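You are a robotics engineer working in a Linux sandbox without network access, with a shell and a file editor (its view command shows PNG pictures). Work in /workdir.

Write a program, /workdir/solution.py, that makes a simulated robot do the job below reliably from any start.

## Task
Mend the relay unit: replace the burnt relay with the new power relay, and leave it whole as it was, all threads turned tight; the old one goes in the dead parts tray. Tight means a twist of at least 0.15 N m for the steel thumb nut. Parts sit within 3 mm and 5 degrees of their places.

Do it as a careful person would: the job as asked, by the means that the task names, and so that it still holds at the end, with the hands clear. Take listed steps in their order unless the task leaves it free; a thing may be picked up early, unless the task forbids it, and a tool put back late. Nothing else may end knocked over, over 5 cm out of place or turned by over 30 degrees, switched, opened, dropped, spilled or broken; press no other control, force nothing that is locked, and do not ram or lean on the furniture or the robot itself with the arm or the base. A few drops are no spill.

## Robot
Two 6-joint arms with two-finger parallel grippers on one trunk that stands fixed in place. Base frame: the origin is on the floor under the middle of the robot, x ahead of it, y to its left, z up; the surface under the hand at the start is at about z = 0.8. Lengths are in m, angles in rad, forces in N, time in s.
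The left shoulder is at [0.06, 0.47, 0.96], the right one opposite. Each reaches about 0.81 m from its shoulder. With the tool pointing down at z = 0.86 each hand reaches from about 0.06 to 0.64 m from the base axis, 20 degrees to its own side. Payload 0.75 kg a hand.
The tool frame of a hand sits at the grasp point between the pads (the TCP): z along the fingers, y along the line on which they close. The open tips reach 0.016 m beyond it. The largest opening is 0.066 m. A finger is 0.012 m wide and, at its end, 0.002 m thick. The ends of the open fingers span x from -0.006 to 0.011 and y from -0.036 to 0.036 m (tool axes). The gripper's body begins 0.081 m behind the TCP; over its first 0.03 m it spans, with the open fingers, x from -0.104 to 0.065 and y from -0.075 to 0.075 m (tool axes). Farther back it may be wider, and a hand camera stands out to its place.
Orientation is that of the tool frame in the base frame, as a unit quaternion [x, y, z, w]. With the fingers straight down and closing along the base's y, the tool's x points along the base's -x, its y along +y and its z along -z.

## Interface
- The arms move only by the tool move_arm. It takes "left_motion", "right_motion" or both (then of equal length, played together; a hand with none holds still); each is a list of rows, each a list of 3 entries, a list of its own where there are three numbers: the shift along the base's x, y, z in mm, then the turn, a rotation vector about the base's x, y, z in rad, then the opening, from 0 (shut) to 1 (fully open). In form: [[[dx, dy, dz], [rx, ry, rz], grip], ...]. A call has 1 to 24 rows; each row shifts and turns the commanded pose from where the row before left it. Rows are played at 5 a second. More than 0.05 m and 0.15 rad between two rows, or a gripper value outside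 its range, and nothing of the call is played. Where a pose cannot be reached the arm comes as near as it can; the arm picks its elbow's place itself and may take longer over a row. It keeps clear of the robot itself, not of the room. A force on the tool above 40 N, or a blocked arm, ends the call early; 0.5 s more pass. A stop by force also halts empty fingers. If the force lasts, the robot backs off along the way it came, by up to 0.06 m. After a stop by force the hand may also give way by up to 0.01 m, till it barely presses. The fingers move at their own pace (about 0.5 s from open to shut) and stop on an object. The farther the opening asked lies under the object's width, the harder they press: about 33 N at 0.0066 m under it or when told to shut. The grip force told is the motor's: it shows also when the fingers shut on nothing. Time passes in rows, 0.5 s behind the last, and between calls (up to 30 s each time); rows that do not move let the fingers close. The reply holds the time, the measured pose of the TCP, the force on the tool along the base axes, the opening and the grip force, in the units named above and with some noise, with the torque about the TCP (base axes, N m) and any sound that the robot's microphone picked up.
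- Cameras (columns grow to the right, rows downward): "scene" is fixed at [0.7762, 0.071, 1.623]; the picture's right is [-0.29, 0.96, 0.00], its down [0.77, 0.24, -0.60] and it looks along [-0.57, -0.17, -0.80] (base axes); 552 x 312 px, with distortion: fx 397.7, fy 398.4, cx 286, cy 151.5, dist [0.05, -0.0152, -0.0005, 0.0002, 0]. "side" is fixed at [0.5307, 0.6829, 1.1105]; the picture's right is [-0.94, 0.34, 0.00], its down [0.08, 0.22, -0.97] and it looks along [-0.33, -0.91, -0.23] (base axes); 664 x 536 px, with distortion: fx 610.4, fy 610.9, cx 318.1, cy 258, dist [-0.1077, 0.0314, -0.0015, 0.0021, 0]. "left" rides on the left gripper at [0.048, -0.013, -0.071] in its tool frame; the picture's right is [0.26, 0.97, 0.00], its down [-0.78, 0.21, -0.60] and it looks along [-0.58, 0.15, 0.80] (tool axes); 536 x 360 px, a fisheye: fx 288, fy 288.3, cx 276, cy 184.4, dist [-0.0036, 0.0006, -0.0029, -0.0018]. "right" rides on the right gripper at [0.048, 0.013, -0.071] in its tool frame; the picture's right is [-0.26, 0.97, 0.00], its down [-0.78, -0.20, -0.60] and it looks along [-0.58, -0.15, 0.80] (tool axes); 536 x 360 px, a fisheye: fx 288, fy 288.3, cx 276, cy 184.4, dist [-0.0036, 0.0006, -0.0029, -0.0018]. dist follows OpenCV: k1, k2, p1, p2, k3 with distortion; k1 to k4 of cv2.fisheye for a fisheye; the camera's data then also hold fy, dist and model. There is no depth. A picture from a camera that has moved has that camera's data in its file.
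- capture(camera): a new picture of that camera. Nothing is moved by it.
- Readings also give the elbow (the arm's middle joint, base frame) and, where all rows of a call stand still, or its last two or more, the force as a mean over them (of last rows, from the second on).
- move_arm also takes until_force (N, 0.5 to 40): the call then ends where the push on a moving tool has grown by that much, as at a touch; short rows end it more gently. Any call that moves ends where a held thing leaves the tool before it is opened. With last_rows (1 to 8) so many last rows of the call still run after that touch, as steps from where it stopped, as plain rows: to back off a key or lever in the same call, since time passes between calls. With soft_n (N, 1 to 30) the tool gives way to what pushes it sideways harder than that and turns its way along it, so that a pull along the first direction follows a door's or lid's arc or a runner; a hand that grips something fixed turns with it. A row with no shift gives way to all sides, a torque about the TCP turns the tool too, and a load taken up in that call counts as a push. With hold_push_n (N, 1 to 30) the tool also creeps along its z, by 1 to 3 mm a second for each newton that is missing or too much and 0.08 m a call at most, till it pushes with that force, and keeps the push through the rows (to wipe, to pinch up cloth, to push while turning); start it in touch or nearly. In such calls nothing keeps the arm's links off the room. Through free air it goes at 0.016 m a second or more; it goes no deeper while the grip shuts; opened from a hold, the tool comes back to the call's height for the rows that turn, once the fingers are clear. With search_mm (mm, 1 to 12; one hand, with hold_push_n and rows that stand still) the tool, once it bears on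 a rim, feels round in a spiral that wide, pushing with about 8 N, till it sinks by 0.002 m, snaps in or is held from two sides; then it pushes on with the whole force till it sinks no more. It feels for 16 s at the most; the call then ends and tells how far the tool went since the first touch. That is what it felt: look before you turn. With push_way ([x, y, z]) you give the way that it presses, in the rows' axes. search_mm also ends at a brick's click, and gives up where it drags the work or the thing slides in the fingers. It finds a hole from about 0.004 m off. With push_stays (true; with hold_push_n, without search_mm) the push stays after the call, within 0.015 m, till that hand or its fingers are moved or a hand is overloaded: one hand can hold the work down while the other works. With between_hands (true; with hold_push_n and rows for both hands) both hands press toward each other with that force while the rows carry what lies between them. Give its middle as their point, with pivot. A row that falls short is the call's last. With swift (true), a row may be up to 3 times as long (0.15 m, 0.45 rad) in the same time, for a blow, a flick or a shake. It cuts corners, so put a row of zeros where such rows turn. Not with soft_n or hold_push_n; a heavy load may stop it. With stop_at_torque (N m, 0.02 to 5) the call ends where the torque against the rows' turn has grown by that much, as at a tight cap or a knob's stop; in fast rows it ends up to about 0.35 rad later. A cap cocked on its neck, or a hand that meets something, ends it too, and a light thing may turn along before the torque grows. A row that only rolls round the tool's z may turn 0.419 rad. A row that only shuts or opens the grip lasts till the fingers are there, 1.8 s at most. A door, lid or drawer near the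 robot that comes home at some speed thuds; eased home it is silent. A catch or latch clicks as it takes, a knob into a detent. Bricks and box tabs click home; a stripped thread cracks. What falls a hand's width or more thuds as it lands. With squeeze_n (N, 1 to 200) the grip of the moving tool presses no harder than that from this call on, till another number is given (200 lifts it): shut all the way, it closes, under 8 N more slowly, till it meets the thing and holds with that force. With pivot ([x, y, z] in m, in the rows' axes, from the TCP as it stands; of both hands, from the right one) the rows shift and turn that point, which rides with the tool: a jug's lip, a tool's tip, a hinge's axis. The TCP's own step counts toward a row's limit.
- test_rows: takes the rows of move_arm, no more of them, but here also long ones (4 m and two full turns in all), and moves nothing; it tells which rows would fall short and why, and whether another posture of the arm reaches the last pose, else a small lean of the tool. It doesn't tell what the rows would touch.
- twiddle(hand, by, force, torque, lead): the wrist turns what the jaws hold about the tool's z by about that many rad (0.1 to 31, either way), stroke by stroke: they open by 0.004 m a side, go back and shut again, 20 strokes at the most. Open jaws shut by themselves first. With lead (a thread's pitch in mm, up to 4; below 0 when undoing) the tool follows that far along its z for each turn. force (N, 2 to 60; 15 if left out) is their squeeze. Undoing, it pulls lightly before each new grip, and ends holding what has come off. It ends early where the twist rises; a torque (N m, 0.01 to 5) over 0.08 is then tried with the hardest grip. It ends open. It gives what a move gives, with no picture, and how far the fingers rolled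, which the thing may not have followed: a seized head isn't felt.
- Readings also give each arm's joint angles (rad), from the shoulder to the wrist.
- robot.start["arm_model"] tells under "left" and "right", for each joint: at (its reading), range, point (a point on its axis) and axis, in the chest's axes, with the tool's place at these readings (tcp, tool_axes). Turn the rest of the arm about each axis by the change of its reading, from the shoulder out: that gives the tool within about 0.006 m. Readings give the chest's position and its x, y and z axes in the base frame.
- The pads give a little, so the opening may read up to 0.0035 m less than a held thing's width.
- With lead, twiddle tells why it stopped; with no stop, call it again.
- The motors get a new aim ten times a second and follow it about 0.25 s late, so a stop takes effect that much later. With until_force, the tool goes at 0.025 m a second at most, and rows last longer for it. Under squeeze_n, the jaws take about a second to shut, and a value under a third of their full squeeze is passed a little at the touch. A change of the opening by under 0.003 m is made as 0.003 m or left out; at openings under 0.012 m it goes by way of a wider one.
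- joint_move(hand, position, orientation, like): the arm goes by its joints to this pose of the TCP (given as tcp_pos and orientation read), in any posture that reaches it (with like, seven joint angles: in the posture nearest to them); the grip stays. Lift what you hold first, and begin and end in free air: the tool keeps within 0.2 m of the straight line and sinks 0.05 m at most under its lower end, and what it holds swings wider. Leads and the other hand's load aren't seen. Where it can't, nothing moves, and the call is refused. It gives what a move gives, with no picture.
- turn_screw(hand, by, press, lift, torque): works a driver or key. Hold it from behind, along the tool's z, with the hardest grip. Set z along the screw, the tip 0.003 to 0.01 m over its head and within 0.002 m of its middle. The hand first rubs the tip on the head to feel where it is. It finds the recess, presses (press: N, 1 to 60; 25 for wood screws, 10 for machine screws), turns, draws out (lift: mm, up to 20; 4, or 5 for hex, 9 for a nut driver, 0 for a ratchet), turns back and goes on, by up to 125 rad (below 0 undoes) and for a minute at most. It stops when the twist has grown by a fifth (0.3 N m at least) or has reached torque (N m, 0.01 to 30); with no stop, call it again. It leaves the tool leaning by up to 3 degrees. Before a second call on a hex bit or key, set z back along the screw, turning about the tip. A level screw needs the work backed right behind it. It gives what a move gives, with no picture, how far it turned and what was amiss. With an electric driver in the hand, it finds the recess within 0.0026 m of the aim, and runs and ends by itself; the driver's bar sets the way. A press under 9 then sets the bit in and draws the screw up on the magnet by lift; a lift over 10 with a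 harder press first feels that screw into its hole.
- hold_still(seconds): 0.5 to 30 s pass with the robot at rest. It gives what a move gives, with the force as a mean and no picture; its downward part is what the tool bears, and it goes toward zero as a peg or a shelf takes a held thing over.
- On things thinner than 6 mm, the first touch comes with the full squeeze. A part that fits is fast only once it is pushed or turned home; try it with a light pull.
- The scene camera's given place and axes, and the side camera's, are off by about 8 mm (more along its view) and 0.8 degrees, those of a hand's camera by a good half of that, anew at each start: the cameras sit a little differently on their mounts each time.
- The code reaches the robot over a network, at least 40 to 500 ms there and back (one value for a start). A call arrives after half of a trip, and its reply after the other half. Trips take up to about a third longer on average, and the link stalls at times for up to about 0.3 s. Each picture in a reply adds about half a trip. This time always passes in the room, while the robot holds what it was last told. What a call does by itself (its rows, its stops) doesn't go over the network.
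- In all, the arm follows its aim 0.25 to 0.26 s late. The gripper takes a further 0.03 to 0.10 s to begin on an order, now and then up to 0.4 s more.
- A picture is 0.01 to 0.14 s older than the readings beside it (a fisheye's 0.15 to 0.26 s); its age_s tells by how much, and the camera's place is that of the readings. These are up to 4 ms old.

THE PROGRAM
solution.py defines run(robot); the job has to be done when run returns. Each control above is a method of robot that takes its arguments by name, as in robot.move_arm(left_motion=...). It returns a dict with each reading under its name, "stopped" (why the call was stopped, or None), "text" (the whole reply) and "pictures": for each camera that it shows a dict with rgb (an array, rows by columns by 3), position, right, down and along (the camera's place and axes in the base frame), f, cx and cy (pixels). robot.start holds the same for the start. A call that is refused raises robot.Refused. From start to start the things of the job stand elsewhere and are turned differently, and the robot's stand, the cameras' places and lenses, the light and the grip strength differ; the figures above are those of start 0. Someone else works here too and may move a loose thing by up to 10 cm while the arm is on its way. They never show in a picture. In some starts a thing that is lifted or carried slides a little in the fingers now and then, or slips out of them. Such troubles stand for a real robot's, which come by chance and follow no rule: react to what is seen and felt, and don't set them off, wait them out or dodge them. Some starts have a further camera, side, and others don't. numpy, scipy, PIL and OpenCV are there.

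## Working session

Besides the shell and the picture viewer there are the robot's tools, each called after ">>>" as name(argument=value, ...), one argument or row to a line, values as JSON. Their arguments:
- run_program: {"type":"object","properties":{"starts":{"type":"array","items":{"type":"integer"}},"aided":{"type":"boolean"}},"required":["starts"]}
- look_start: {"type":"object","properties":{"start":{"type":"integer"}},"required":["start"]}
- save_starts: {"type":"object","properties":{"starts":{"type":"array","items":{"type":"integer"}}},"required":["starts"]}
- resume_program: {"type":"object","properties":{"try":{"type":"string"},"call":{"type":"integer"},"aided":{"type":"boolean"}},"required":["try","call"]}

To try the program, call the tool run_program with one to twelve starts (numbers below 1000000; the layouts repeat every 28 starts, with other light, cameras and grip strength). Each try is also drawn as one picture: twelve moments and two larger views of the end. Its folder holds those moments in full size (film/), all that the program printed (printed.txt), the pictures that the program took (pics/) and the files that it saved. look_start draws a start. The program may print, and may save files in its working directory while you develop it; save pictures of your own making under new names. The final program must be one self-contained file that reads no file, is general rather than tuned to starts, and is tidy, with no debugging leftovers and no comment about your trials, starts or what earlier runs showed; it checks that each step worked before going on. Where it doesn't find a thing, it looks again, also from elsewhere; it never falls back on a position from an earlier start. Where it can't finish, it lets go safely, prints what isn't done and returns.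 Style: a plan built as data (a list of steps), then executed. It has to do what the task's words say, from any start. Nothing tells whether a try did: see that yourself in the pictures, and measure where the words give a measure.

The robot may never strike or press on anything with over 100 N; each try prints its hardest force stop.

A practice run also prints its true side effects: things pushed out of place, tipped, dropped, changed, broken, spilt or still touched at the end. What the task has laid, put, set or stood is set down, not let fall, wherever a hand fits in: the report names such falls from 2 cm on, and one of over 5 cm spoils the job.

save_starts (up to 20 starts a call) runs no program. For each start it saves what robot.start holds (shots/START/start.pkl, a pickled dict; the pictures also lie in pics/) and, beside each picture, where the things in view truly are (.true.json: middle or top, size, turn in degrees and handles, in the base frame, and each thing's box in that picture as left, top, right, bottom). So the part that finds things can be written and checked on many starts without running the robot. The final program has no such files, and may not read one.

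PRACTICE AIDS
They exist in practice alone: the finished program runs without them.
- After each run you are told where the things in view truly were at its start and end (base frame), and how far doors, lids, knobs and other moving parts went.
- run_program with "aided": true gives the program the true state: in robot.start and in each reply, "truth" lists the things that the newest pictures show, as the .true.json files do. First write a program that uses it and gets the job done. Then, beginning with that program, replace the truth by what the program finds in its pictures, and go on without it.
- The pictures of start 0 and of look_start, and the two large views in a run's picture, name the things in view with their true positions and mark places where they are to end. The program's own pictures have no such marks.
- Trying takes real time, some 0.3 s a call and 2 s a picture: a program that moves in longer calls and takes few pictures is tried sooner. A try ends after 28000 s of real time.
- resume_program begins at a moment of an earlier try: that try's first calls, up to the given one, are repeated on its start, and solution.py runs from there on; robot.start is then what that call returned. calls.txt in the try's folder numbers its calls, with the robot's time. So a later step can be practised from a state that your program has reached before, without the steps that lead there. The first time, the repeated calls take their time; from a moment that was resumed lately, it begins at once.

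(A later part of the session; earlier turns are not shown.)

>>> run_program(
  starts=[7,17,13,22,5,15,24,26,4,11,25,1],
  aided=true,
)

```text
start 7: the program ran to its end; ended at 1998 s after 1298 calls; force stops 0; side effects: none; picture: runs/047_start7/film.png
truly, at the start (base frame, m): relay unit middle [0.349, -0.061, 0.849], turned -48.0 degrees; unit cover middle [0.349, -0.061, 0.864], turned -48.0 degrees; power relay middle [0.38, -0.2, 0.822], turned -100.0 degrees; steel thumb nut middle [0.311, -0.001, 0.892], turned -48.0 degrees; steel thumb nut middle [0.405, -0.106, 0.892], turned -48.0 degrees; dead parts tray top [0.414, 0.18, 0.804], turned -94.0 degrees; dead parts tray middle [0.414, 0.18, 0.812], turned -94.0 degrees; relay holder middle [0.411, -0.247, 0.814], turned -108.0 degrees; cell contact slider middle [0.55, -0.409, 0.839], slid to 0.0 (shut 0.0, open 0.007); jumper board middle [0.567, 0.067, 0.811], turned -73.0 degrees; edge connector adapter middle [0.55, 0.002, 0.804], turned -95.0 degrees; tin signal modulator middle [0.578, -0.143, 0.813], turned -98.0 degrees; red wire middle [0.581, -0.167, 0.803]; blue wire middle [0.59, -0.181, 0.804]; orange wire middle [0.589, -0.166, 0.805]; black wire middle [0.602, -0.184, 0.808]
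truly, at the end (base frame, m): relay unit middle [0.346, -0.065, 0.849], turned -48.0 degrees; unit cover middle [0.346, -0.065, 0.864], turned -48.0 degrees; power relay middle [0.293, -0.048, 0.855], turned -48.0 degrees; power relay middle [0.326, -0.083, 0.855], turned -48.0 degrees; steel thumb nut middle [0.308, -0.005, 0.892], turned -39.0 degrees; steel thumb nut middle [0.402, -0.109, 0.892], turned -28.0 degrees; burnt relay middle [0.415, 0.18, 0.816], turned -128.0 degrees; dead parts tray top [0.414, 0.18, 0.804], turned -94.0 degrees; spare memory chip middle [0.524, 0.582, 0.806], turned -90.0 degrees; spare memory chip middle [0.55, 0.582, 0.806], turned -98.0 degrees; chip tester test key middle [0.568, 0.462, 0.84], slid to -0.0 (shut 0.0, open 0.002); chip tray middle [0.55, 0.61, 0.805], turned -90.0 degrees; cell contact slider middle [0.55, -0.409, 0.839], slid to 0.0 (shut 0.0, open 0.007); aa battery middle [0.56, -0.583, 0.807], turned 0.0 degrees; spare memory chip middle [0.576, 0.582, 0.806], turned -82.0 degrees; chip tester power switch middle [0.567, 0.394, 0.845], slid to 0.0 (shut 0.0, open 0.012)
truly, parts that move: cell contact slider slides from 0 (shut) to 7 (open) mm: 0 at the start, 0 to 0 on the way, 0 at the end; chip tester test key slides from 0 (shut) to 2 (open) mm: -0 at the start, -0 to -0 on the way, -0 at the end; chip tester power switch slides from 0 (shut) to 12 (open) mm: 0 at the start, 0 to 0 on the way, 0 at the end; test socket lid turns from 0 (shut) to 105 (open) degrees: -0 at the start, -0 to -0 on the way, -0 at the end; cell tester load key slides from 0 (shut) to 2 (open) mm: -0 at the start, -0 to -0 on the way, -0 at the end; sprung cell contact slides from 0 (shut) to 4 (open) mm: -0 at the start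, -0 to -0 on the way, -0 at the end
Could not take off the left nut: the thumb nut slipped out of the right hand.
Could not plug in the new relay: the new relay is not home.
Done #1298 t1998

start 17: the program ran to its end; ended at 1534 s after 1124 calls; force stops 0; side effects: none; picture: runs/047_start17/film.png
truly, at the start (base frame, m): relay unit middle [0.428, -0.031, 0.849], turned -57.0 degrees; unit cover middle [0.428, -0.031, 0.864], turned -57.0 degrees; power relay middle [0.491, -0.249, 0.82], turned -45.0 degrees; steel thumb nut middle [0.4, 0.034, 0.892], turned -57.0 degrees; steel thumb nut middle [0.476, -0.083, 0.892], turned -57.0 degrees; dead parts tray top [0.411, 0.266, 0.804], turned -79.0 degrees; dead parts tray middle [0.411, 0.266, 0.812], turned -79.0 degrees; relay holder middle [0.496, -0.202, 0.814], turned -87.0 degrees; jumper board middle [0.617, 0.117, 0.811], turned -73.0 degrees; edge connector adapter middle [0.6, 0.051, 0.804], turned -95.0 degrees; 20-pin memory chip marked 006 middle [0.604, 0.0, 0.805], turned -102.0 degrees; 20-pin memory chip marked 005 middle [0.614, -0.001, 0.805], turned -112.0 degrees; tin signal modulator middle [0.628, -0.093, 0.813], turned -98.0 degrees; clear relay middle [0.648, 0.042, 0.812], turned -83.0 degrees
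truly, at the end (base frame, m): relay unit middle [0.423, -0.036, 0.849], turned -57.0 degrees; unit cover middle [0.424, -0.036, 0.864], turned -57.0 degrees; power relay middle [0.4, -0.051, 0.855], turned -57.0 degrees; steel thumb nut middle [0.396, 0.029, 0.892], turned -36.0 degrees; steel thumb nut middle [0.471, -0.089, 0.892], turned -53.0 degrees; burnt relay middle [0.407, 0.267, 0.816], turned -119.0 degrees; dead parts tray top [0.411, 0.266, 0.804], turned -79.0 degrees; dead parts tray middle [0.411, 0.266, 0.812], turned -79.0 degrees; chip tester power switch middle [0.617, 0.444, 0.845], slid to 0.0 (shut 0.0, open 0.012); aa battery middle [0.61, -0.505, 0.807], turned 0.0 degrees; aa battery middle [0.61, -0.477, 0.807], turned 0.0 degrees; chip tray middle [0.6, 0.66, 0.805], turned -90.0 degrees; cell tester load key middle [0.618, -0.409, 0.828], slid to -0.0 (shut 0.0, open 0.002); cell contact slider middle [0.6, -0.359, 0.839], slid to 0.0 (shut 0.0, open 0.007); sprung cell contact middle [0.608, -0.359, 0.836], slid to -0.0 (shut 0.0, open 0.004); solder reel middle [0.595, -0.735, 0.812], turned -82.0 degrees
truly, parts that move: cell tester load key slides from 0 (shut) to 2 (open) mm: -0 at the start, -0 to -0 on the way, -0 at the end; cell contact slider slides from 0 (shut) to 7 (open) mm: 0 at the start, 0 to 0 on the way, 0 at the end; sprung cell contact slides from 0 (shut) to 4 (open) mm: -0 at the start, -0 to -0 on the way, -0 at the end; chip tester power switch slides from 0 (shut) to 12 (open) mm: 0 at the start, 0 to 0 on the way, 0 at the end; test socket lid turns from 0 (shut) to 105 (open) degrees: -0 at the start, -0 to -0 on the way, -0 at the end; chip tester test key slides from 0 (shut) to 2 (open) mm: -0 at the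 start, -0 to -0 on the way, -0 at the end
Done #1124 t1534

start 13: the program ran to its end; ended at 2046 s after 1300 calls; force stops 0; side effects: none; picture: runs/047_start13/film.png
truly, at the start (base frame, m): relay unit middle [0.368, -0.097, 0.849], turned -79.0 degrees; unit cover middle [0.368, -0.097, 0.864], turned -79.0 degrees; power relay middle [0.423, -0.264, 0.822], turned -18.0 degrees; steel thumb nut middle [0.366, -0.026, 0.892], turned -79.0 degrees; steel thumb nut middle [0.393, -0.163, 0.892], turned -79.0 degrees; dead parts tray top [0.434, 0.14, 0.804], turned -79.0 degrees; dead parts tray middle [0.434, 0.14, 0.812], turned -79.0 degrees; jumper board middle [0.567, 0.017, 0.811], turned -73.0 degrees; edge connector adapter middle [0.55, -0.049, 0.804], turned -95.0 degrees; relay holder middle [0.391, -0.29, 0.814], turned -122.0 degrees; 20-pin memory chip marked 006 middle [0.554, -0.1, 0.805], turned -102.0 degrees; 20-pin memory chip marked 005 middle [0.564, -0.101, 0.805], turned -112.0 degrees; clear relay middle [0.598, -0.058, 0.812], turned -83.0 degrees; 16-pin memory chip middle [0.578, -0.104, 0.805], turned -98.0 degrees; printer port bracket middle [0.627, 0.028, 0.813], turned -82.0 degrees; slot cover middle [0.597, -0.128, 0.805], turned -59.0 degrees
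truly, at the end (base frame, m): relay unit middle [0.341, -0.1, 0.849], turned -64.0 degrees; unit cover middle [0.372, -0.788, 0.84], turned -89.0 degrees; power relay middle [0.295, -0.07, 0.855], turned -64.0 degrees; power relay middle [0.315, -0.114, 0.856], turned -64.0 degrees; power relay middle [0.337, -0.156, 0.855], turned -64.0 degrees; steel thumb nut middle [0.484, -0.383, 0.807], turned 71.0 degrees; steel thumb nut middle [0.321, -0.398, 0.807], turned -67.0 degrees; burnt relay middle [0.429, 0.144, 0.816], turned -131.0 degrees; dead parts tray top [0.434, 0.139, 0.804], turned -79.0 degrees; spare memory chip middle [0.524, 0.532, 0.806], turned -90.0 degrees; aa battery middle [0.56, -0.577, 0.807], turned 0.0 degrees; relay holder middle [0.392, -0.293, 0.814], turned -118.0 degrees; aa battery middle [0.56, -0.605, 0.807], turned 0.0 degrees; spare memory chip middle [0.55, 0.532, 0.806], turned -98.0 degrees; aa battery middle [0.56, -0.633, 0.807], turned 0.0 degrees; chip tray middle [0.55, 0.56, 0.805], turned -90.0 degrees
truly, parts that move: cell contact slider slides from 0 (shut) to 7 (open) mm: 0 at the start, 0 to 0 on the way, 0 at the end; chip tester test key slides from 0 (shut) to 2 (open) mm: -0 at the start, -0 to -0 on the way, -0 at the end; chip tester power switch slides from 0 (shut) to 12 (open) mm: 0 at the start, 0 to 0 on the way, 0 at the end; test socket lid turns from 0 (shut) to 105 (open) degrees: -0 at the start, -0 to -0 on the way, -0 at the end; sprung cell contact slides from 0 (shut) to 4 (open) mm: -0 at the start, -0 to -0 on the way, -0 at the end; cell tester load key slides from 0 (shut) to 2 (open) mm: -0 at the start, -0 to -0 on the way, -0 at the end
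Could not stand the new relay up: the new relay slipped out of the right hand.
Could not take off the left nut: the thumb nut slipped out of the right hand.
Could not plug in the new relay: the new relay is not home.
Could not plug in the new relay: the new relay is not home.
Could not plug in the new relay: the new relay is not home.
Could not plug in the new relay: the new relay is not home.
Could not plug in the new relay: the new relay is not home.
Not done: plug in the new relay

start 22: the program ran to its end; ended at 1827 s after 1232 calls; force stops 0; side effects: none; picture: runs/047_start22/film.png
truly, at the start (base frame, m): relay unit middle [0.447, -0.069, 0.849], turned -76.0 degrees; unit cover middle [0.447, -0.069, 0.864], turned -76.0 degrees; power relay middle [0.485, -0.31, 0.822], turned 98.0 degrees; steel thumb nut middle [0.442, 0.002, 0.892], turned -76.0 degrees; steel thumb nut middle [0.475, -0.134, 0.892], turned -76.0 degrees; dead parts tray top [0.46, 0.137, 0.804], turned -79.0 degrees; dead parts tray middle [0.46, 0.137, 0.812], turned -79.0 degrees; relay holder middle [0.504, -0.344, 0.814], turned -123.0 degrees; 20-pin memory chip marked 006 middle [0.654, -0.1, 0.805], turned -102.0 degrees; tin signal modulator middle [0.678, -0.193, 0.813], turned -98.0 degrees; 20-pin memory chip marked 005 middle [0.664, -0.101, 0.805], turned -112.0 degrees; red wire middle [0.681, -0.217, 0.803]; edge connector adapter middle [0.65, -0.049, 0.804], turned -95.0 degrees; orange wire middle [0.689, -0.216, 0.805]; 16-pin memory chip middle [0.678, -0.104, 0.805], turned -98.0 degrees; blue wire middle [0.69, -0.231, 0.804]
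truly, at the end (base frame, m): relay unit middle [0.443, -0.07, 0.849], turned -74.0 degrees; unit cover middle [0.443, -0.07, 0.864], turned -74.0 degrees; power relay middle [0.416, -0.078, 0.855], turned -74.0 degrees; steel thumb nut middle [0.436, 0.001, 0.892], turned 93.0 degrees; steel thumb nut middle [0.474, -0.134, 0.892], turned -62.0 degrees; burnt relay middle [0.461, 0.138, 0.816], turned -130.0 degrees; dead parts tray top [0.46, 0.137, 0.804], turned -79.0 degrees; relay holder middle [0.504, -0.344, 0.814], turned -123.0 degrees; spare memory chip middle [0.624, 0.532, 0.806], turned -90.0 degrees; spare memory chip middle [0.65, 0.532, 0.806], turned -98.0 degrees; chip tray middle [0.65, 0.56, 0.805], turned -90.0 degrees; aa battery middle [0.66, -0.605, 0.807], turned 0.0 degrees; aa battery middle [0.66, -0.633, 0.807], turned 0.0 degrees
truly, parts that move: chip tester power switch slides from 0 (shut) to 12 (open) mm: 0 at the start, 0 to 0 on the way, 0 at the end; chip tester test key slides from 0 (shut) to 2 (open) mm: -0 at the start, -0 to -0 on the way, -0 at the end; cell contact slider slides from 0 (shut) to 7 (open) mm: 0 at the start, 0 to 0 on the way, 0 at the end; cell tester load key slides from 0 (shut) to 2 (open) mm: -0 at the start, -0 to -0 on the way, -0 at the end; test socket lid turns from 0 (shut) to 105 (open) degrees: -0 at the start, -0 to -0 on the way, -0 at the end; sprung cell contact slides from 0 (shut) to 4 (open) mm: -0 at the start, -0 to -0 on the way, -0 at the end
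Done #1232 t1827

start 5: the program ran to its end; ended at 1795 s after 1273 calls; force stops 0; side effects: none; picture: runs/047_start5/film.png
truly, at the start (base frame, m): relay unit middle [0.288, -0.027, 0.849], turned -91.0 degrees; unit cover middle [0.288, -0.027, 0.864], turned -91.0 degrees; power relay middle [0.415, -0.142, 0.818], turned 48.0 degrees; steel thumb nut middle [0.301, 0.043, 0.892], turned -91.0 degrees; steel thumb nut middle [0.299, -0.097, 0.892], turned -91.0 degrees; dead parts tray top [0.375, 0.235, 0.804], turned -46.0 degrees; dead parts tray middle [0.375, 0.235, 0.812], turned -46.0 degrees; relay holder middle [0.4, -0.194, 0.814], turned -96.0 degrees; edge connector adapter middle [0.55, 0.102, 0.804], turned -95.0 degrees; jumper board middle [0.567, 0.167, 0.811], turned -73.0 degrees; 20-pin memory chip marked 006 middle [0.554, 0.051, 0.805], turned -102.0 degrees; 20-pin memory chip marked 005 middle [0.564, 0.05, 0.805], turned -112.0 degrees; clear relay middle [0.598, 0.092, 0.812], turned -83.0 degrees; 16-pin memory chip middle [0.578, 0.046, 0.805], turned -98.0 degrees; printer port bracket middle [0.627, 0.178, 0.813], turned -82.0 degrees; slot cover middle [0.597, 0.022, 0.805], turned -59.0 degrees
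truly, at the end (base frame, m): relay unit middle [0.285, -0.029, 0.849], turned -89.0 degrees; unit cover middle [0.285, -0.03, 0.864], turned -90.0 degrees; power relay middle [0.258, -0.029, 0.855], turned -89.0 degrees; steel thumb nut middle [0.296, 0.041, 0.892], turned -83.0 degrees; steel thumb nut middle [0.298, -0.099, 0.892], turned -80.0 degrees; burnt relay middle [0.369, 0.242, 0.816], turned -128.0 degrees; dead parts tray top [0.375, 0.235, 0.804], turned -46.0 degrees; chip tester power switch middle [0.567, 0.494, 0.845], slid to 0.0 (shut 0.0, open 0.012); chip tester test key middle [0.568, 0.562, 0.84], slid to -0.0 (shut 0.0, open 0.002); test socket lid middle [0.613, 0.556, 0.853], turned to -0.0 degrees (shut 0.0, open 105.0); aa battery middle [0.56, -0.483, 0.807], turned 0.0 degrees; solder reel middle [0.545, -0.685, 0.812], turned -82.0 degrees; chip tester middle [0.595, 0.52, 0.828], turned -90.0 degrees; aa battery middle [0.56, -0.455, 0.807], turned 0.0 degrees; aa battery middle [0.56, -0.427, 0.807], turned 0.0 degrees; chip tray middle [0.55, 0.71, 0.805], turned -90.0 degrees
truly, parts that move: chip tester test key slides from 0 (shut) to 2 (open) mm: -0 at the start, -0 to -0 on the way, -0 at the end; chip tester power switch slides from 0 (shut) to 12 (open) mm: 0 at the start, 0 to 0 on the way, 0 at the end; test socket lid turns from 0 (shut) to 105 (open) degrees: -0 at the start, -0 to -0 on the way, -0 at the end; cell contact slider slides from 0 (shut) to 7 (open) mm: 0 at the start, 0 to 0 on the way, 0 at the end; cell tester load key slides from 0 (shut) to 2 (open) mm: -0 at the start, -0 to -0 on the way, -0 at the end; sprung cell contact slides from 0 (shut) to 4 (open) mm: -0 at the start, -0 to -0 on the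 way, -0 at the end
Could not stand the new relay up: the right fingers missed the new relay.
Could not plug in the new relay: the new relay is not home.
Could not plug in the new relay: the new relay is not home.
Could not plug in the new relay: the new relay is not home.
Done #1273 t1795

start 15: the program ran to its end; ended at 1202 s after 927 calls; force stops 0; side effects: none; picture: runs/047_start15/film.png
truly, at the start (base frame, m): relay unit middle [0.322, -0.112, 0.849], turned -100.0 degrees; unit cover middle [0.322, -0.112, 0.864], turned -100.0 degrees; power relay middle [0.36, -0.317, 0.833], turned -83.0 degrees; steel thumb nut middle [0.346, -0.046, 0.892], turned -100.0 degrees; steel thumb nut middle [0.321, -0.183, 0.892], turned -100.0 degrees; dead parts tray top [0.37, 0.101, 0.804], turned -103.0 degrees; dead parts tray middle [0.37, 0.101, 0.812], turned -103.0 degrees; relay holder middle [0.358, -0.318, 0.814], turned -83.0 degrees; jumper board middle [0.567, -0.033, 0.811], turned -73.0 degrees; edge connector adapter middle [0.55, -0.099, 0.804], turned -95.0 degrees; chip tester power switch middle [0.567, 0.294, 0.845], slid to 0.0 (shut 0.0, open 0.012); tin signal modulator middle [0.578, -0.243, 0.813], turned -98.0 degrees; 20-pin memory chip marked 006 middle [0.554, -0.15, 0.805], turned -102.0 degrees; printer port bracket middle [0.627, -0.022, 0.813], turned -82.0 degrees; clear relay middle [0.598, -0.108, 0.812], turned -83.0 degrees; 20-pin memory chip marked 005 middle [0.564, -0.151, 0.805], turned -112.0 degrees
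truly, at the end (base frame, m): relay unit middle [0.317, -0.115, 0.849], turned -98.0 degrees; unit cover middle [0.391, -0.797, 0.84], turned -91.0 degrees; power relay middle [0.296, -0.063, 0.855], turned -98.0 degrees; power relay middle [0.287, -0.11, 0.856], turned -99.0 degrees; power relay middle [0.282, -0.158, 0.855], turned -98.0 degrees; steel thumb nut middle [0.463, -0.263, 0.807], turned -92.0 degrees; steel thumb nut middle [0.451, -0.42, 0.807], turned -97.0 degrees; burnt relay middle [0.365, 0.102, 0.816], turned -141.0 degrees; dead parts tray top [0.37, 0.101, 0.804], turned -103.0 degrees; cell contact slider middle [0.55, -0.509, 0.839], slid to 0.0 (shut 0.0, open 0.007); spare memory chip middle [0.524, 0.482, 0.806], turned -90.0 degrees; relay holder middle [0.356, -0.318, 0.814], turned -84.0 degrees; chip tray middle [0.55, 0.51, 0.805], turned -90.0 degrees; spare memory chip middle [0.55, 0.482, 0.806], turned -98.0 degrees; cell tester load key middle [0.568, -0.559, 0.828], slid to -0.0 (shut 0.0, open 0.002); aa battery middle [0.56, -0.627, 0.807], turned 0.0 degrees
truly, parts that move: chip tester power switch slides from 0 (shut) to 12 (open) mm: 0 at the start, 0 to 0 on the way, 0 at the end; cell contact slider slides from 0 (shut) to 7 (open) mm: 0 at the start, 0 to 0 on the way, 0 at the end; chip tester test key slides from 0 (shut) to 2 (open) mm: -0 at the start, -0 to -0 on the way, -0 at the end; test socket lid turns from 0 (shut) to 105 (open) degrees: -0 at the start, -0 to -0 on the way, -0 at the end; cell tester load key slides from 0 (shut) to 2 (open) mm: -0 at the start, -0 to -0 on the way, -0 at the end; sprung cell contact slides from 0 (shut) to 4 (open) mm: -0 at the start, -0 to -0 on the way, -0 at the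 end
Could not plug in the new relay: the new relay is not home.
Could not plug in the new relay: the new relay is not home.
Could not plug in the new relay: the new relay is not home.
Could not plug in the new relay: the new relay is not home.
Could not plug in the new relay: the new relay is not home.
Not done: plug in the new relay

start 24: the program ran to its end; ended at 1601 s after 1176 calls; force stops 0; side effects: none; picture: runs/047_start24/film.png
truly, at the start (base frame, m): relay unit middle [0.344, -0.065, 0.849], turned -116.0 degrees; unit cover middle [0.344, -0.065, 0.864], turned -116.0 degrees; power relay middle [0.425, -0.235, 0.822], turned 101.0 degrees; steel thumb nut middle [0.385, -0.007, 0.892], turned -116.0 degrees; steel thumb nut middle [0.325, -0.133, 0.892], turned -116.0 degrees; dead parts tray top [0.364, 0.13, 0.804], turned -10.0 degrees; dead parts tray middle [0.364, 0.13, 0.812], turned -10.0 degrees; relay holder middle [0.437, -0.273, 0.814], turned -82.0 degrees; jumper board middle [0.567, 0.067, 0.811], turned -73.0 degrees; 20-pin memory chip marked 006 middle [0.554, -0.05, 0.805], turned -102.0 degrees; tin signal modulator middle [0.578, -0.143, 0.813], turned -98.0 degrees; edge connector adapter middle [0.55, 0.001, 0.804], turned -95.0 degrees; 20-pin memory chip marked 005 middle [0.564, -0.051, 0.805], turned -112.0 degrees; red wire middle [0.581, -0.167, 0.803]; orange wire middle [0.589, -0.166, 0.805]; 16-pin memory chip middle [0.578, -0.054, 0.805], turned -98.0 degrees
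truly, at the end (base frame, m): relay unit middle [0.341, -0.067, 0.849], turned -114.0 degrees; unit cover middle [0.341, -0.066, 0.864], turned -114.0 degrees; power relay middle [0.316, -0.055, 0.855], turned -114.0 degrees; steel thumb nut middle [0.38, -0.007, 0.892], turned -122.0 degrees; steel thumb nut middle [0.323, -0.135, 0.892], turned -109.0 degrees; burnt relay middle [0.36, 0.133, 0.816], turned -138.0 degrees; dead parts tray top [0.364, 0.13, 0.804], turned -10.0 degrees; chip tester test key middle [0.568, 0.462, 0.84], slid to -0.0 (shut 0.0, open 0.002); chip tray middle [0.55, 0.61, 0.805], turned -90.0 degrees; cell contact slider middle [0.55, -0.409, 0.839], slid to 0.0 (shut 0.0, open 0.007); aa battery middle [0.56, -0.555, 0.807], turned 0.0 degrees; aa battery middle [0.56, -0.527, 0.807], turned 0.0 degrees; aa battery middle [0.56, -0.583, 0.807], turned 0.0 degrees; cell tester load key middle [0.568, -0.459, 0.828], slid to -0.0 (shut 0.0, open 0.002); sprung cell contact middle [0.558, -0.409, 0.836], slid to -0.0 (shut 0.0, open 0.004); chip tester power switch middle [0.567, 0.394, 0.845], slid to 0.0 (shut 0.0, open 0.012)
truly, parts that move: cell contact slider slides from 0 (shut) to 7 (open) mm: 0 at the start, 0 to 0 on the way, 0 at the end; cell tester load key slides from 0 (shut) to 2 (open) mm: -0 at the start, -0 to -0 on the way, -0 at the end; sprung cell contact slides from 0 (shut) to 4 (open) mm: -0 at the start, -0 to -0 on the way, -0 at the end; chip tester power switch slides from 0 (shut) to 12 (open) mm: 0 at the start, 0 to 0 on the way, 0 at the end; test socket lid turns from 0 (shut) to 105 (open) degrees: -0 at the start, -0 to -0 on the way, -0 at the end; chip tester test key slides from 0 (shut) to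 2 (open) mm: -0 at the start, -0 to -0 on the way, -0 at the end
Could not plug in the new relay: the new relay is not home.
Done #1176 t1601

start 26: the program ran to its end; ended at 1452 s after 1135 calls; force stops 0; side effects: none; picture: runs/047_start26/film.png
truly, at the start (base frame, m): relay unit middle [0.391, -0.128, 0.849], turned -83.0 degrees; unit cover middle [0.391, -0.128, 0.864], turned -83.0 degrees; power relay middle [0.381, -0.313, 0.822], turned 121.0 degrees; steel thumb nut middle [0.395, -0.057, 0.892], turned -83.0 degrees; steel thumb nut middle [0.411, -0.196, 0.892], turned -83.0 degrees; dead parts tray top [0.434, 0.061, 0.804], turned 86.0 degrees; dead parts tray middle [0.434, 0.061, 0.812], turned 86.0 degrees; jumper board middle [0.567, 0.017, 0.811], turned -73.0 degrees; edge connector adapter middle [0.55, -0.049, 0.804], turned -95.0 degrees; 20-pin memory chip marked 006 middle [0.554, -0.1, 0.805], turned -102.0 degrees; relay holder middle [0.415, -0.336, 0.814], turned -79.0 degrees; 20-pin memory chip marked 005 middle [0.564, -0.101, 0.805], turned -112.0 degrees; clear relay middle [0.598, -0.058, 0.812], turned -83.0 degrees; printer port bracket middle [0.627, 0.028, 0.813], turned -82.0 degrees; 16-pin memory chip middle [0.578, -0.104, 0.805], turned -98.0 degrees; slot cover middle [0.597, -0.128, 0.805], turned -59.0 degrees
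truly, at the end (base frame, m): relay unit middle [0.386, -0.131, 0.849], turned -81.0 degrees; unit cover middle [0.386, -0.131, 0.864], turned -81.0 degrees; power relay middle [0.359, -0.135, 0.855], turned -81.0 degrees; power relay middle [0.365, -0.182, 0.855], turned -81.0 degrees; steel thumb nut middle [0.387, -0.06, 0.892], turned -77.0 degrees; steel thumb nut middle [0.408, -0.198, 0.892], turned -72.0 degrees; burnt relay middle [0.436, 0.065, 0.816], turned -137.0 degrees; dead parts tray top [0.434, 0.061, 0.804], turned 86.0 degrees; relay holder middle [0.415, -0.336, 0.814], turned -79.0 degrees; chip tray middle [0.55, 0.56, 0.805], turned -90.0 degrees; aa battery middle [0.56, -0.577, 0.807], turned 0.0 degrees; aa battery middle [0.56, -0.605, 0.807], turned 0.0 degrees; chip tester test key middle [0.568, 0.412, 0.84], slid to -0.0 (shut 0.0, open 0.002); aa battery middle [0.56, -0.633, 0.807], turned 0.0 degrees; cell tester middle [0.58, -0.485, 0.821], turned -90.0 degrees; chip tester power switch middle [0.567, 0.344, 0.845], slid to 0.0 (shut 0.0, open 0.012)
truly, parts that move: cell contact slider slides from 0 (shut) to 7 (open) mm: 0 at the start, 0 to 0 on the way, 0 at the end; cell tester load key slides from 0 (shut) to 2 (open) mm: -0 at the start, -0 to -0 on the way, -0 at the end; chip tester test key slides from 0 (shut) to 2 (open) mm: -0 at the start, -0 to -0 on the way, -0 at the end; chip tester power switch slides from 0 (shut) to 12 (open) mm: 0 at the start, 0 to 0 on the way, 0 at the end; sprung cell contact slides from 0 (shut) to 4 (open) mm: -0 at the start, -0 to -0 on the way, -0 at the end; test socket lid turns from 0 (shut) to 105 (open) degrees: -0 at the start, -0 to -0 on the way, -0 at the end
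Could not stand the new relay up: the new relay slipped out of the right hand.
Done #1135 t1452

start 4: the program ran to its end; ended at 1260 s after 987 calls; force stops 0; side effects: none; picture: runs/047_start4/film.png
truly, at the start (base frame, m): relay unit middle [0.49, -0.139, 0.849], turned -70.0 degrees; unit cover middle [0.49, -0.139, 0.864], turned -70.0 degrees; power relay middle [0.461, -0.309, 0.822], turned 107.0 degrees; steel thumb nut middle [0.478, -0.069, 0.892], turned -70.0 degrees; steel thumb nut middle [0.525, -0.201, 0.892], turned -70.0 degrees; dead parts tray top [0.524, 0.102, 0.804], turned -115.0 degrees; relay holder middle [0.476, -0.334, 0.814], turned -73.0 degrees; dead parts tray middle [0.524, 0.102, 0.812], turned -115.0 degrees; jumper board middle [0.667, -0.033, 0.811], turned -73.0 degrees; edge connector adapter middle [0.65, -0.099, 0.804], turned -95.0 degrees; 20-pin memory chip marked 006 middle [0.654, -0.15, 0.805], turned -102.0 degrees; tin signal modulator middle [0.678, -0.243, 0.813], turned -98.0 degrees; 20-pin memory chip marked 005 middle [0.664, -0.151, 0.805], turned -112.0 degrees; red wire middle [0.681, -0.267, 0.803]; orange wire middle [0.689, -0.266, 0.805]; 16-pin memory chip middle [0.678, -0.154, 0.805], turned -98.0 degrees
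truly, at the end (base frame, m): relay unit middle [0.481, -0.143, 0.849], turned -69.0 degrees; unit cover middle [0.422, -0.776, 0.84], turned -90.0 degrees; power relay middle [0.438, -0.108, 0.855], turned -69.0 degrees; power relay middle [0.454, -0.152, 0.856], turned -69.0 degrees; power relay middle [0.472, -0.197, 0.855], turned -69.0 degrees; steel thumb nut middle [0.561, -0.442, 0.807], turned -64.0 degrees; steel thumb nut middle [0.495, -0.56, 0.807], turned -78.0 degrees; burnt relay middle [0.523, 0.106, 0.816], turned -127.0 degrees; dead parts tray top [0.524, 0.102, 0.804], turned -115.0 degrees; relay holder middle [0.476, -0.334, 0.814], turned -73.0 degrees; spare memory chip middle [0.624, 0.482, 0.806], turned -90.0 degrees; aa battery middle [0.66, -0.627, 0.807], turned 0.0 degrees; cell tester middle [0.68, -0.535, 0.821], turned -90.0 degrees; aa battery middle [0.66, -0.655, 0.807], turned 0.0 degrees
truly, parts that move: cell contact slider slides from 0 (shut) to 7 (open) mm: 0 at the start, 0 to 0 on the way, 0 at the end; cell tester load key slides from 0 (shut) to 2 (open) mm: -0 at the start, -0 to -0 on the way, -0 at the end; chip tester power switch slides from 0 (shut) to 12 (open) mm: 0 at the start, 0 to 0 on the way, 0 at the end; chip tester test key slides from 0 (shut) to 2 (open) mm: -0 at the start, -0 to -0 on the way, -0 at the end; test socket lid turns from 0 (shut) to 105 (open) degrees: -0 at the start, -0 to -0 on the way, -0 at the end
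Could not stand the new relay up: the new relay slipped out of the right hand.
Could not plug in the new relay: the new relay is not home.
Could not plug in the new relay: the new relay is not home.
Could not plug in the new relay: the new relay is not home.
Could not plug in the new relay: the new relay is not home.
Could not plug in the new relay: the new relay is not home.
Not done: plug in the new relay

start 11: the program ran to its end; ended at 1541 s after 1075 calls; force stops 0; side effects: none; picture: runs/047_start11/film.png
truly, at the start (base frame, m): relay unit middle [0.395, -0.003, 0.849], turned -89.0 degrees; unit cover middle [0.395, -0.003, 0.864], turned -89.0 degrees; power relay middle [0.459, -0.193, 0.819], turned 75.0 degrees; steel thumb nut middle [0.405, 0.068, 0.892], turned -89.0 degrees; steel thumb nut middle [0.408, -0.072, 0.892], turned -89.0 degrees; dead parts tray top [0.428, 0.239, 0.804], turned 39.0 degrees; dead parts tray middle [0.428, 0.239, 0.812], turned 39.0 degrees; relay holder middle [0.508, -0.156, 0.814], turned -90.0 degrees; jumper board middle [0.617, 0.167, 0.811], turned -73.0 degrees; edge connector adapter middle [0.6, 0.102, 0.804], turned -95.0 degrees; 20-pin memory chip marked 006 middle [0.604, 0.051, 0.805], turned -102.0 degrees; tin signal modulator middle [0.628, -0.043, 0.813], turned -98.0 degrees; 20-pin memory chip marked 005 middle [0.614, 0.05, 0.805], turned -112.0 degrees; red wire middle [0.631, -0.067, 0.803]; clear relay middle [0.648, 0.092, 0.812], turned -83.0 degrees; orange wire middle [0.639, -0.066, 0.805]
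truly, at the end (base frame, m): relay unit middle [0.389, -0.007, 0.849], turned -89.0 degrees; unit cover middle [0.389, -0.007, 0.864], turned -89.0 degrees; power relay middle [0.361, -0.007, 0.855], turned -89.0 degrees; steel thumb nut middle [0.4, 0.063, 0.892], turned -70.0 degrees; steel thumb nut middle [0.402, -0.077, 0.892], turned -90.0 degrees; burnt relay middle [0.426, 0.241, 0.816], turned -123.0 degrees; dead parts tray top [0.428, 0.238, 0.804], turned 39.0 degrees; chip tester test key middle [0.618, 0.562, 0.84], slid to -0.0 (shut 0.0, open 0.002); chip tester power switch middle [0.617, 0.494, 0.845], slid to 0.0 (shut 0.0, open 0.012); solder reel middle [0.595, -0.685, 0.812], turned -82.0 degrees; test socket lid middle [0.663, 0.556, 0.853], turned to -0.0 degrees (shut 0.0, open 105.0); chip tester middle [0.645, 0.52, 0.828], turned -90.0 degrees; dead parts tray middle [0.428, 0.238, 0.812], turned 39.0 degrees; chip tray middle [0.6, 0.71, 0.805], turned -90.0 degrees; brass tip cleaner middle [0.597, -0.755, 0.81], turned -90.0 degrees; cell contact slider middle [0.6, -0.309, 0.839], slid to 0.0 (shut 0.0, open 0.007)
truly, parts that move: chip tester test key slides from 0 (shut) to 2 (open) mm: -0 at the start, -0 to -0 on the way, -0 at the end; chip tester power switch slides from 0 (shut) to 12 (open) mm: 0 at the start, 0 to 0 on the way, 0 at the end; test socket lid turns from 0 (shut) to 105 (open) degrees: -0 at the start, -0 to -0 on the way, -0 at the end; cell tester load key slides from 0 (shut) to 2 (open) mm: -0 at the start, -0 to -0 on the way, -0 at the end; cell contact slider slides from 0 (shut) to 7 (open) mm: 0 at the start, 0 to 0 on the way, 0 at the end; sprung cell contact slides from 0 (shut) to 4 (open) mm: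 -0 at the start, -0 to -0 on the way, -0 at the end
Done #1075 t1541

start 25: the program ran to its end; ended at 1919 s after 1518 calls; force stops 0; side effects: none; picture: runs/047_start25/film.png
truly, at the start (base frame, m): relay unit middle [0.463, -0.056, 0.849], turned -61.0 degrees; unit cover middle [0.463, -0.056, 0.864], turned -61.0 degrees; power relay middle [0.526, -0.293, 0.822], turned 52.0 degrees; steel thumb nut middle [0.439, 0.011, 0.892], turned -61.0 degrees; steel thumb nut middle [0.507, -0.112, 0.892], turned -61.0 degrees; dead parts tray top [0.54, 0.215, 0.804], turned -97.0 degrees; dead parts tray middle [0.54, 0.215, 0.812], turned -97.0 degrees; relay holder middle [0.538, -0.253, 0.814], turned -63.0 degrees; jumper board middle [0.667, 0.067, 0.811], turned -73.0 degrees; edge connector adapter middle [0.65, 0.001, 0.804], turned -95.0 degrees; 20-pin memory chip marked 006 middle [0.654, -0.05, 0.805], turned -102.0 degrees; 20-pin memory chip marked 005 middle [0.664, -0.051, 0.805], turned -112.0 degrees
truly, at the end (base frame, m): relay unit middle [0.458, -0.061, 0.849], turned -63.0 degrees; unit cover middle [0.458, -0.061, 0.864], turned -63.0 degrees; power relay middle [0.432, -0.073, 0.855], turned -63.0 degrees; steel thumb nut middle [0.437, 0.007, 0.892], turned -72.0 degrees; steel thumb nut middle [0.5, -0.118, 0.892], turned -41.0 degrees; burnt relay middle [0.539, 0.217, 0.816], turned -117.0 degrees; dead parts tray top [0.54, 0.215, 0.804], turned -97.0 degrees; chip tester test key middle [0.668, 0.462, 0.84], slid to -0.0 (shut 0.0, open 0.002); chip tray middle [0.65, 0.61, 0.805], turned -90.0 degrees; chip tester power switch middle [0.667, 0.394, 0.845], slid to 0.0 (shut 0.0, open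 0.012); test socket lid middle [0.713, 0.456, 0.853], turned to -0.0 degrees (shut 0.0, open 105.0); aa battery middle [0.66, -0.555, 0.807], turned 0.0 degrees; aa battery middle [0.66, -0.583, 0.807], turned 0.0 degrees; aa battery middle [0.66, -0.527, 0.807], turned 0.0 degrees; cell contact slider middle [0.65, -0.409, 0.839], slid to 0.0 (shut 0.0, open 0.007)
truly, parts that move: cell contact slider slides from 0 (shut) to 7 (open) mm: 0 at the start, 0 to 0 on the way, 0 at the end; cell tester load key slides from 0 (shut) to 2 (open) mm: -0 at the start, -0 to -0 on the way, -0 at the end; chip tester test key slides from 0 (shut) to 2 (open) mm: -0 at the start, -0 to -0 on the way, -0 at the end; chip tester power switch slides from 0 (shut) to 12 (open) mm: 0 at the start, 0 to 0 on the way, 0 at the end; test socket lid turns from 0 (shut) to 105 (open) degrees: -0 at the start, -0 to -0 on the way, -0 at the end; sprung cell contact slides from 0 (shut) to 4 (open) mm: -0 at the start, -0 to -0 on the way, -0 at the end
Could not plug in the new relay: the new relay is not home.
Could not plug in the new relay: the new relay is not home.
Done #1518 t1919

start 1: the program ran to its end; ended at 1616 s after 1237 calls; force stops 0; side effects: none; picture: runs/047_start1/film.png
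truly, at the start (base frame, m): relay unit middle [0.416, -0.08, 0.849], turned -72.0 degrees; unit cover middle [0.416, -0.08, 0.864], turned -72.0 degrees; power relay middle [0.477, -0.278, 0.822], turned 36.0 degrees; steel thumb nut middle [0.405, -0.01, 0.892], turned -72.0 degrees; steel thumb nut middle [0.449, -0.143, 0.892], turned -72.0 degrees; dead parts tray top [0.474, 0.116, 0.804], turned -84.0 degrees; dead parts tray middle [0.474, 0.116, 0.812], turned -84.0 degrees; relay holder middle [0.528, -0.267, 0.814], turned -118.0 degrees; jumper board middle [0.667, 0.017, 0.811], turned -73.0 degrees; edge connector adapter middle [0.65, -0.048, 0.804], turned -95.0 degrees; 20-pin memory chip marked 006 middle [0.654, -0.099, 0.805], turned -102.0 degrees; 20-pin memory chip marked 005 middle [0.664, -0.1, 0.805], turned -112.0 degrees; clear relay middle [0.698, -0.058, 0.812], turned -83.0 degrees; tin signal modulator middle [0.678, -0.193, 0.813], turned -98.0 degrees; 16-pin memory chip middle [0.678, -0.104, 0.805], turned -98.0 degrees; red wire middle [0.681, -0.217, 0.803]
truly, at the end (base frame, m): relay unit middle [0.408, -0.083, 0.849], turned -70.0 degrees; unit cover middle [0.408, -0.083, 0.864], turned -70.0 degrees; power relay middle [0.366, -0.047, 0.855], turned -70.0 degrees; power relay middle [0.382, -0.093, 0.855], turned -70.0 degrees; steel thumb nut middle [0.396, -0.013, 0.892], turned -104.0 degrees; steel thumb nut middle [0.443, -0.145, 0.892], turned -59.0 degrees; burnt relay middle [0.472, 0.121, 0.816], turned -130.0 degrees; dead parts tray top [0.474, 0.116, 0.804], turned -84.0 degrees; cell contact slider middle [0.65, -0.459, 0.839], slid to 0.0 (shut 0.0, open 0.007); spare memory chip middle [0.624,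 0.532, 0.806], turned -90.0 degrees; relay holder middle [0.528, -0.267, 0.814], turned -118.0 degrees; aa battery middle [0.66, -0.577, 0.807], turned 0.0 degrees; aa battery middle [0.66, -0.605, 0.807], turned 0.0 degrees; spare memory chip middle [0.65, 0.532, 0.806], turned -98.0 degrees; chip tray middle [0.65, 0.56, 0.805], turned -90.0 degrees; aa battery middle [0.66, -0.633, 0.807], turned 0.0 degrees
truly, parts that move: cell contact slider slides from 0 (shut) to 7 (open) mm: 0 at the start, 0 to 0 on the way, 0 at the end; cell tester load key slides from 0 (shut) to 2 (open) mm: -0 at the start, -0 to -0 on the way, -0 at the end; chip tester test key slides from 0 (shut) to 2 (open) mm: -0 at the start, -0 to -0 on the way, -0 at the end; chip tester power switch slides from 0 (shut) to 12 (open) mm: 0 at the start, 0 to 0 on the way, 0 at the end; test socket lid turns from 0 (shut) to 105 (open) degrees: -0 at the start, -0 to -0 on the way, -0 at the end
Done #1237 t1616
```

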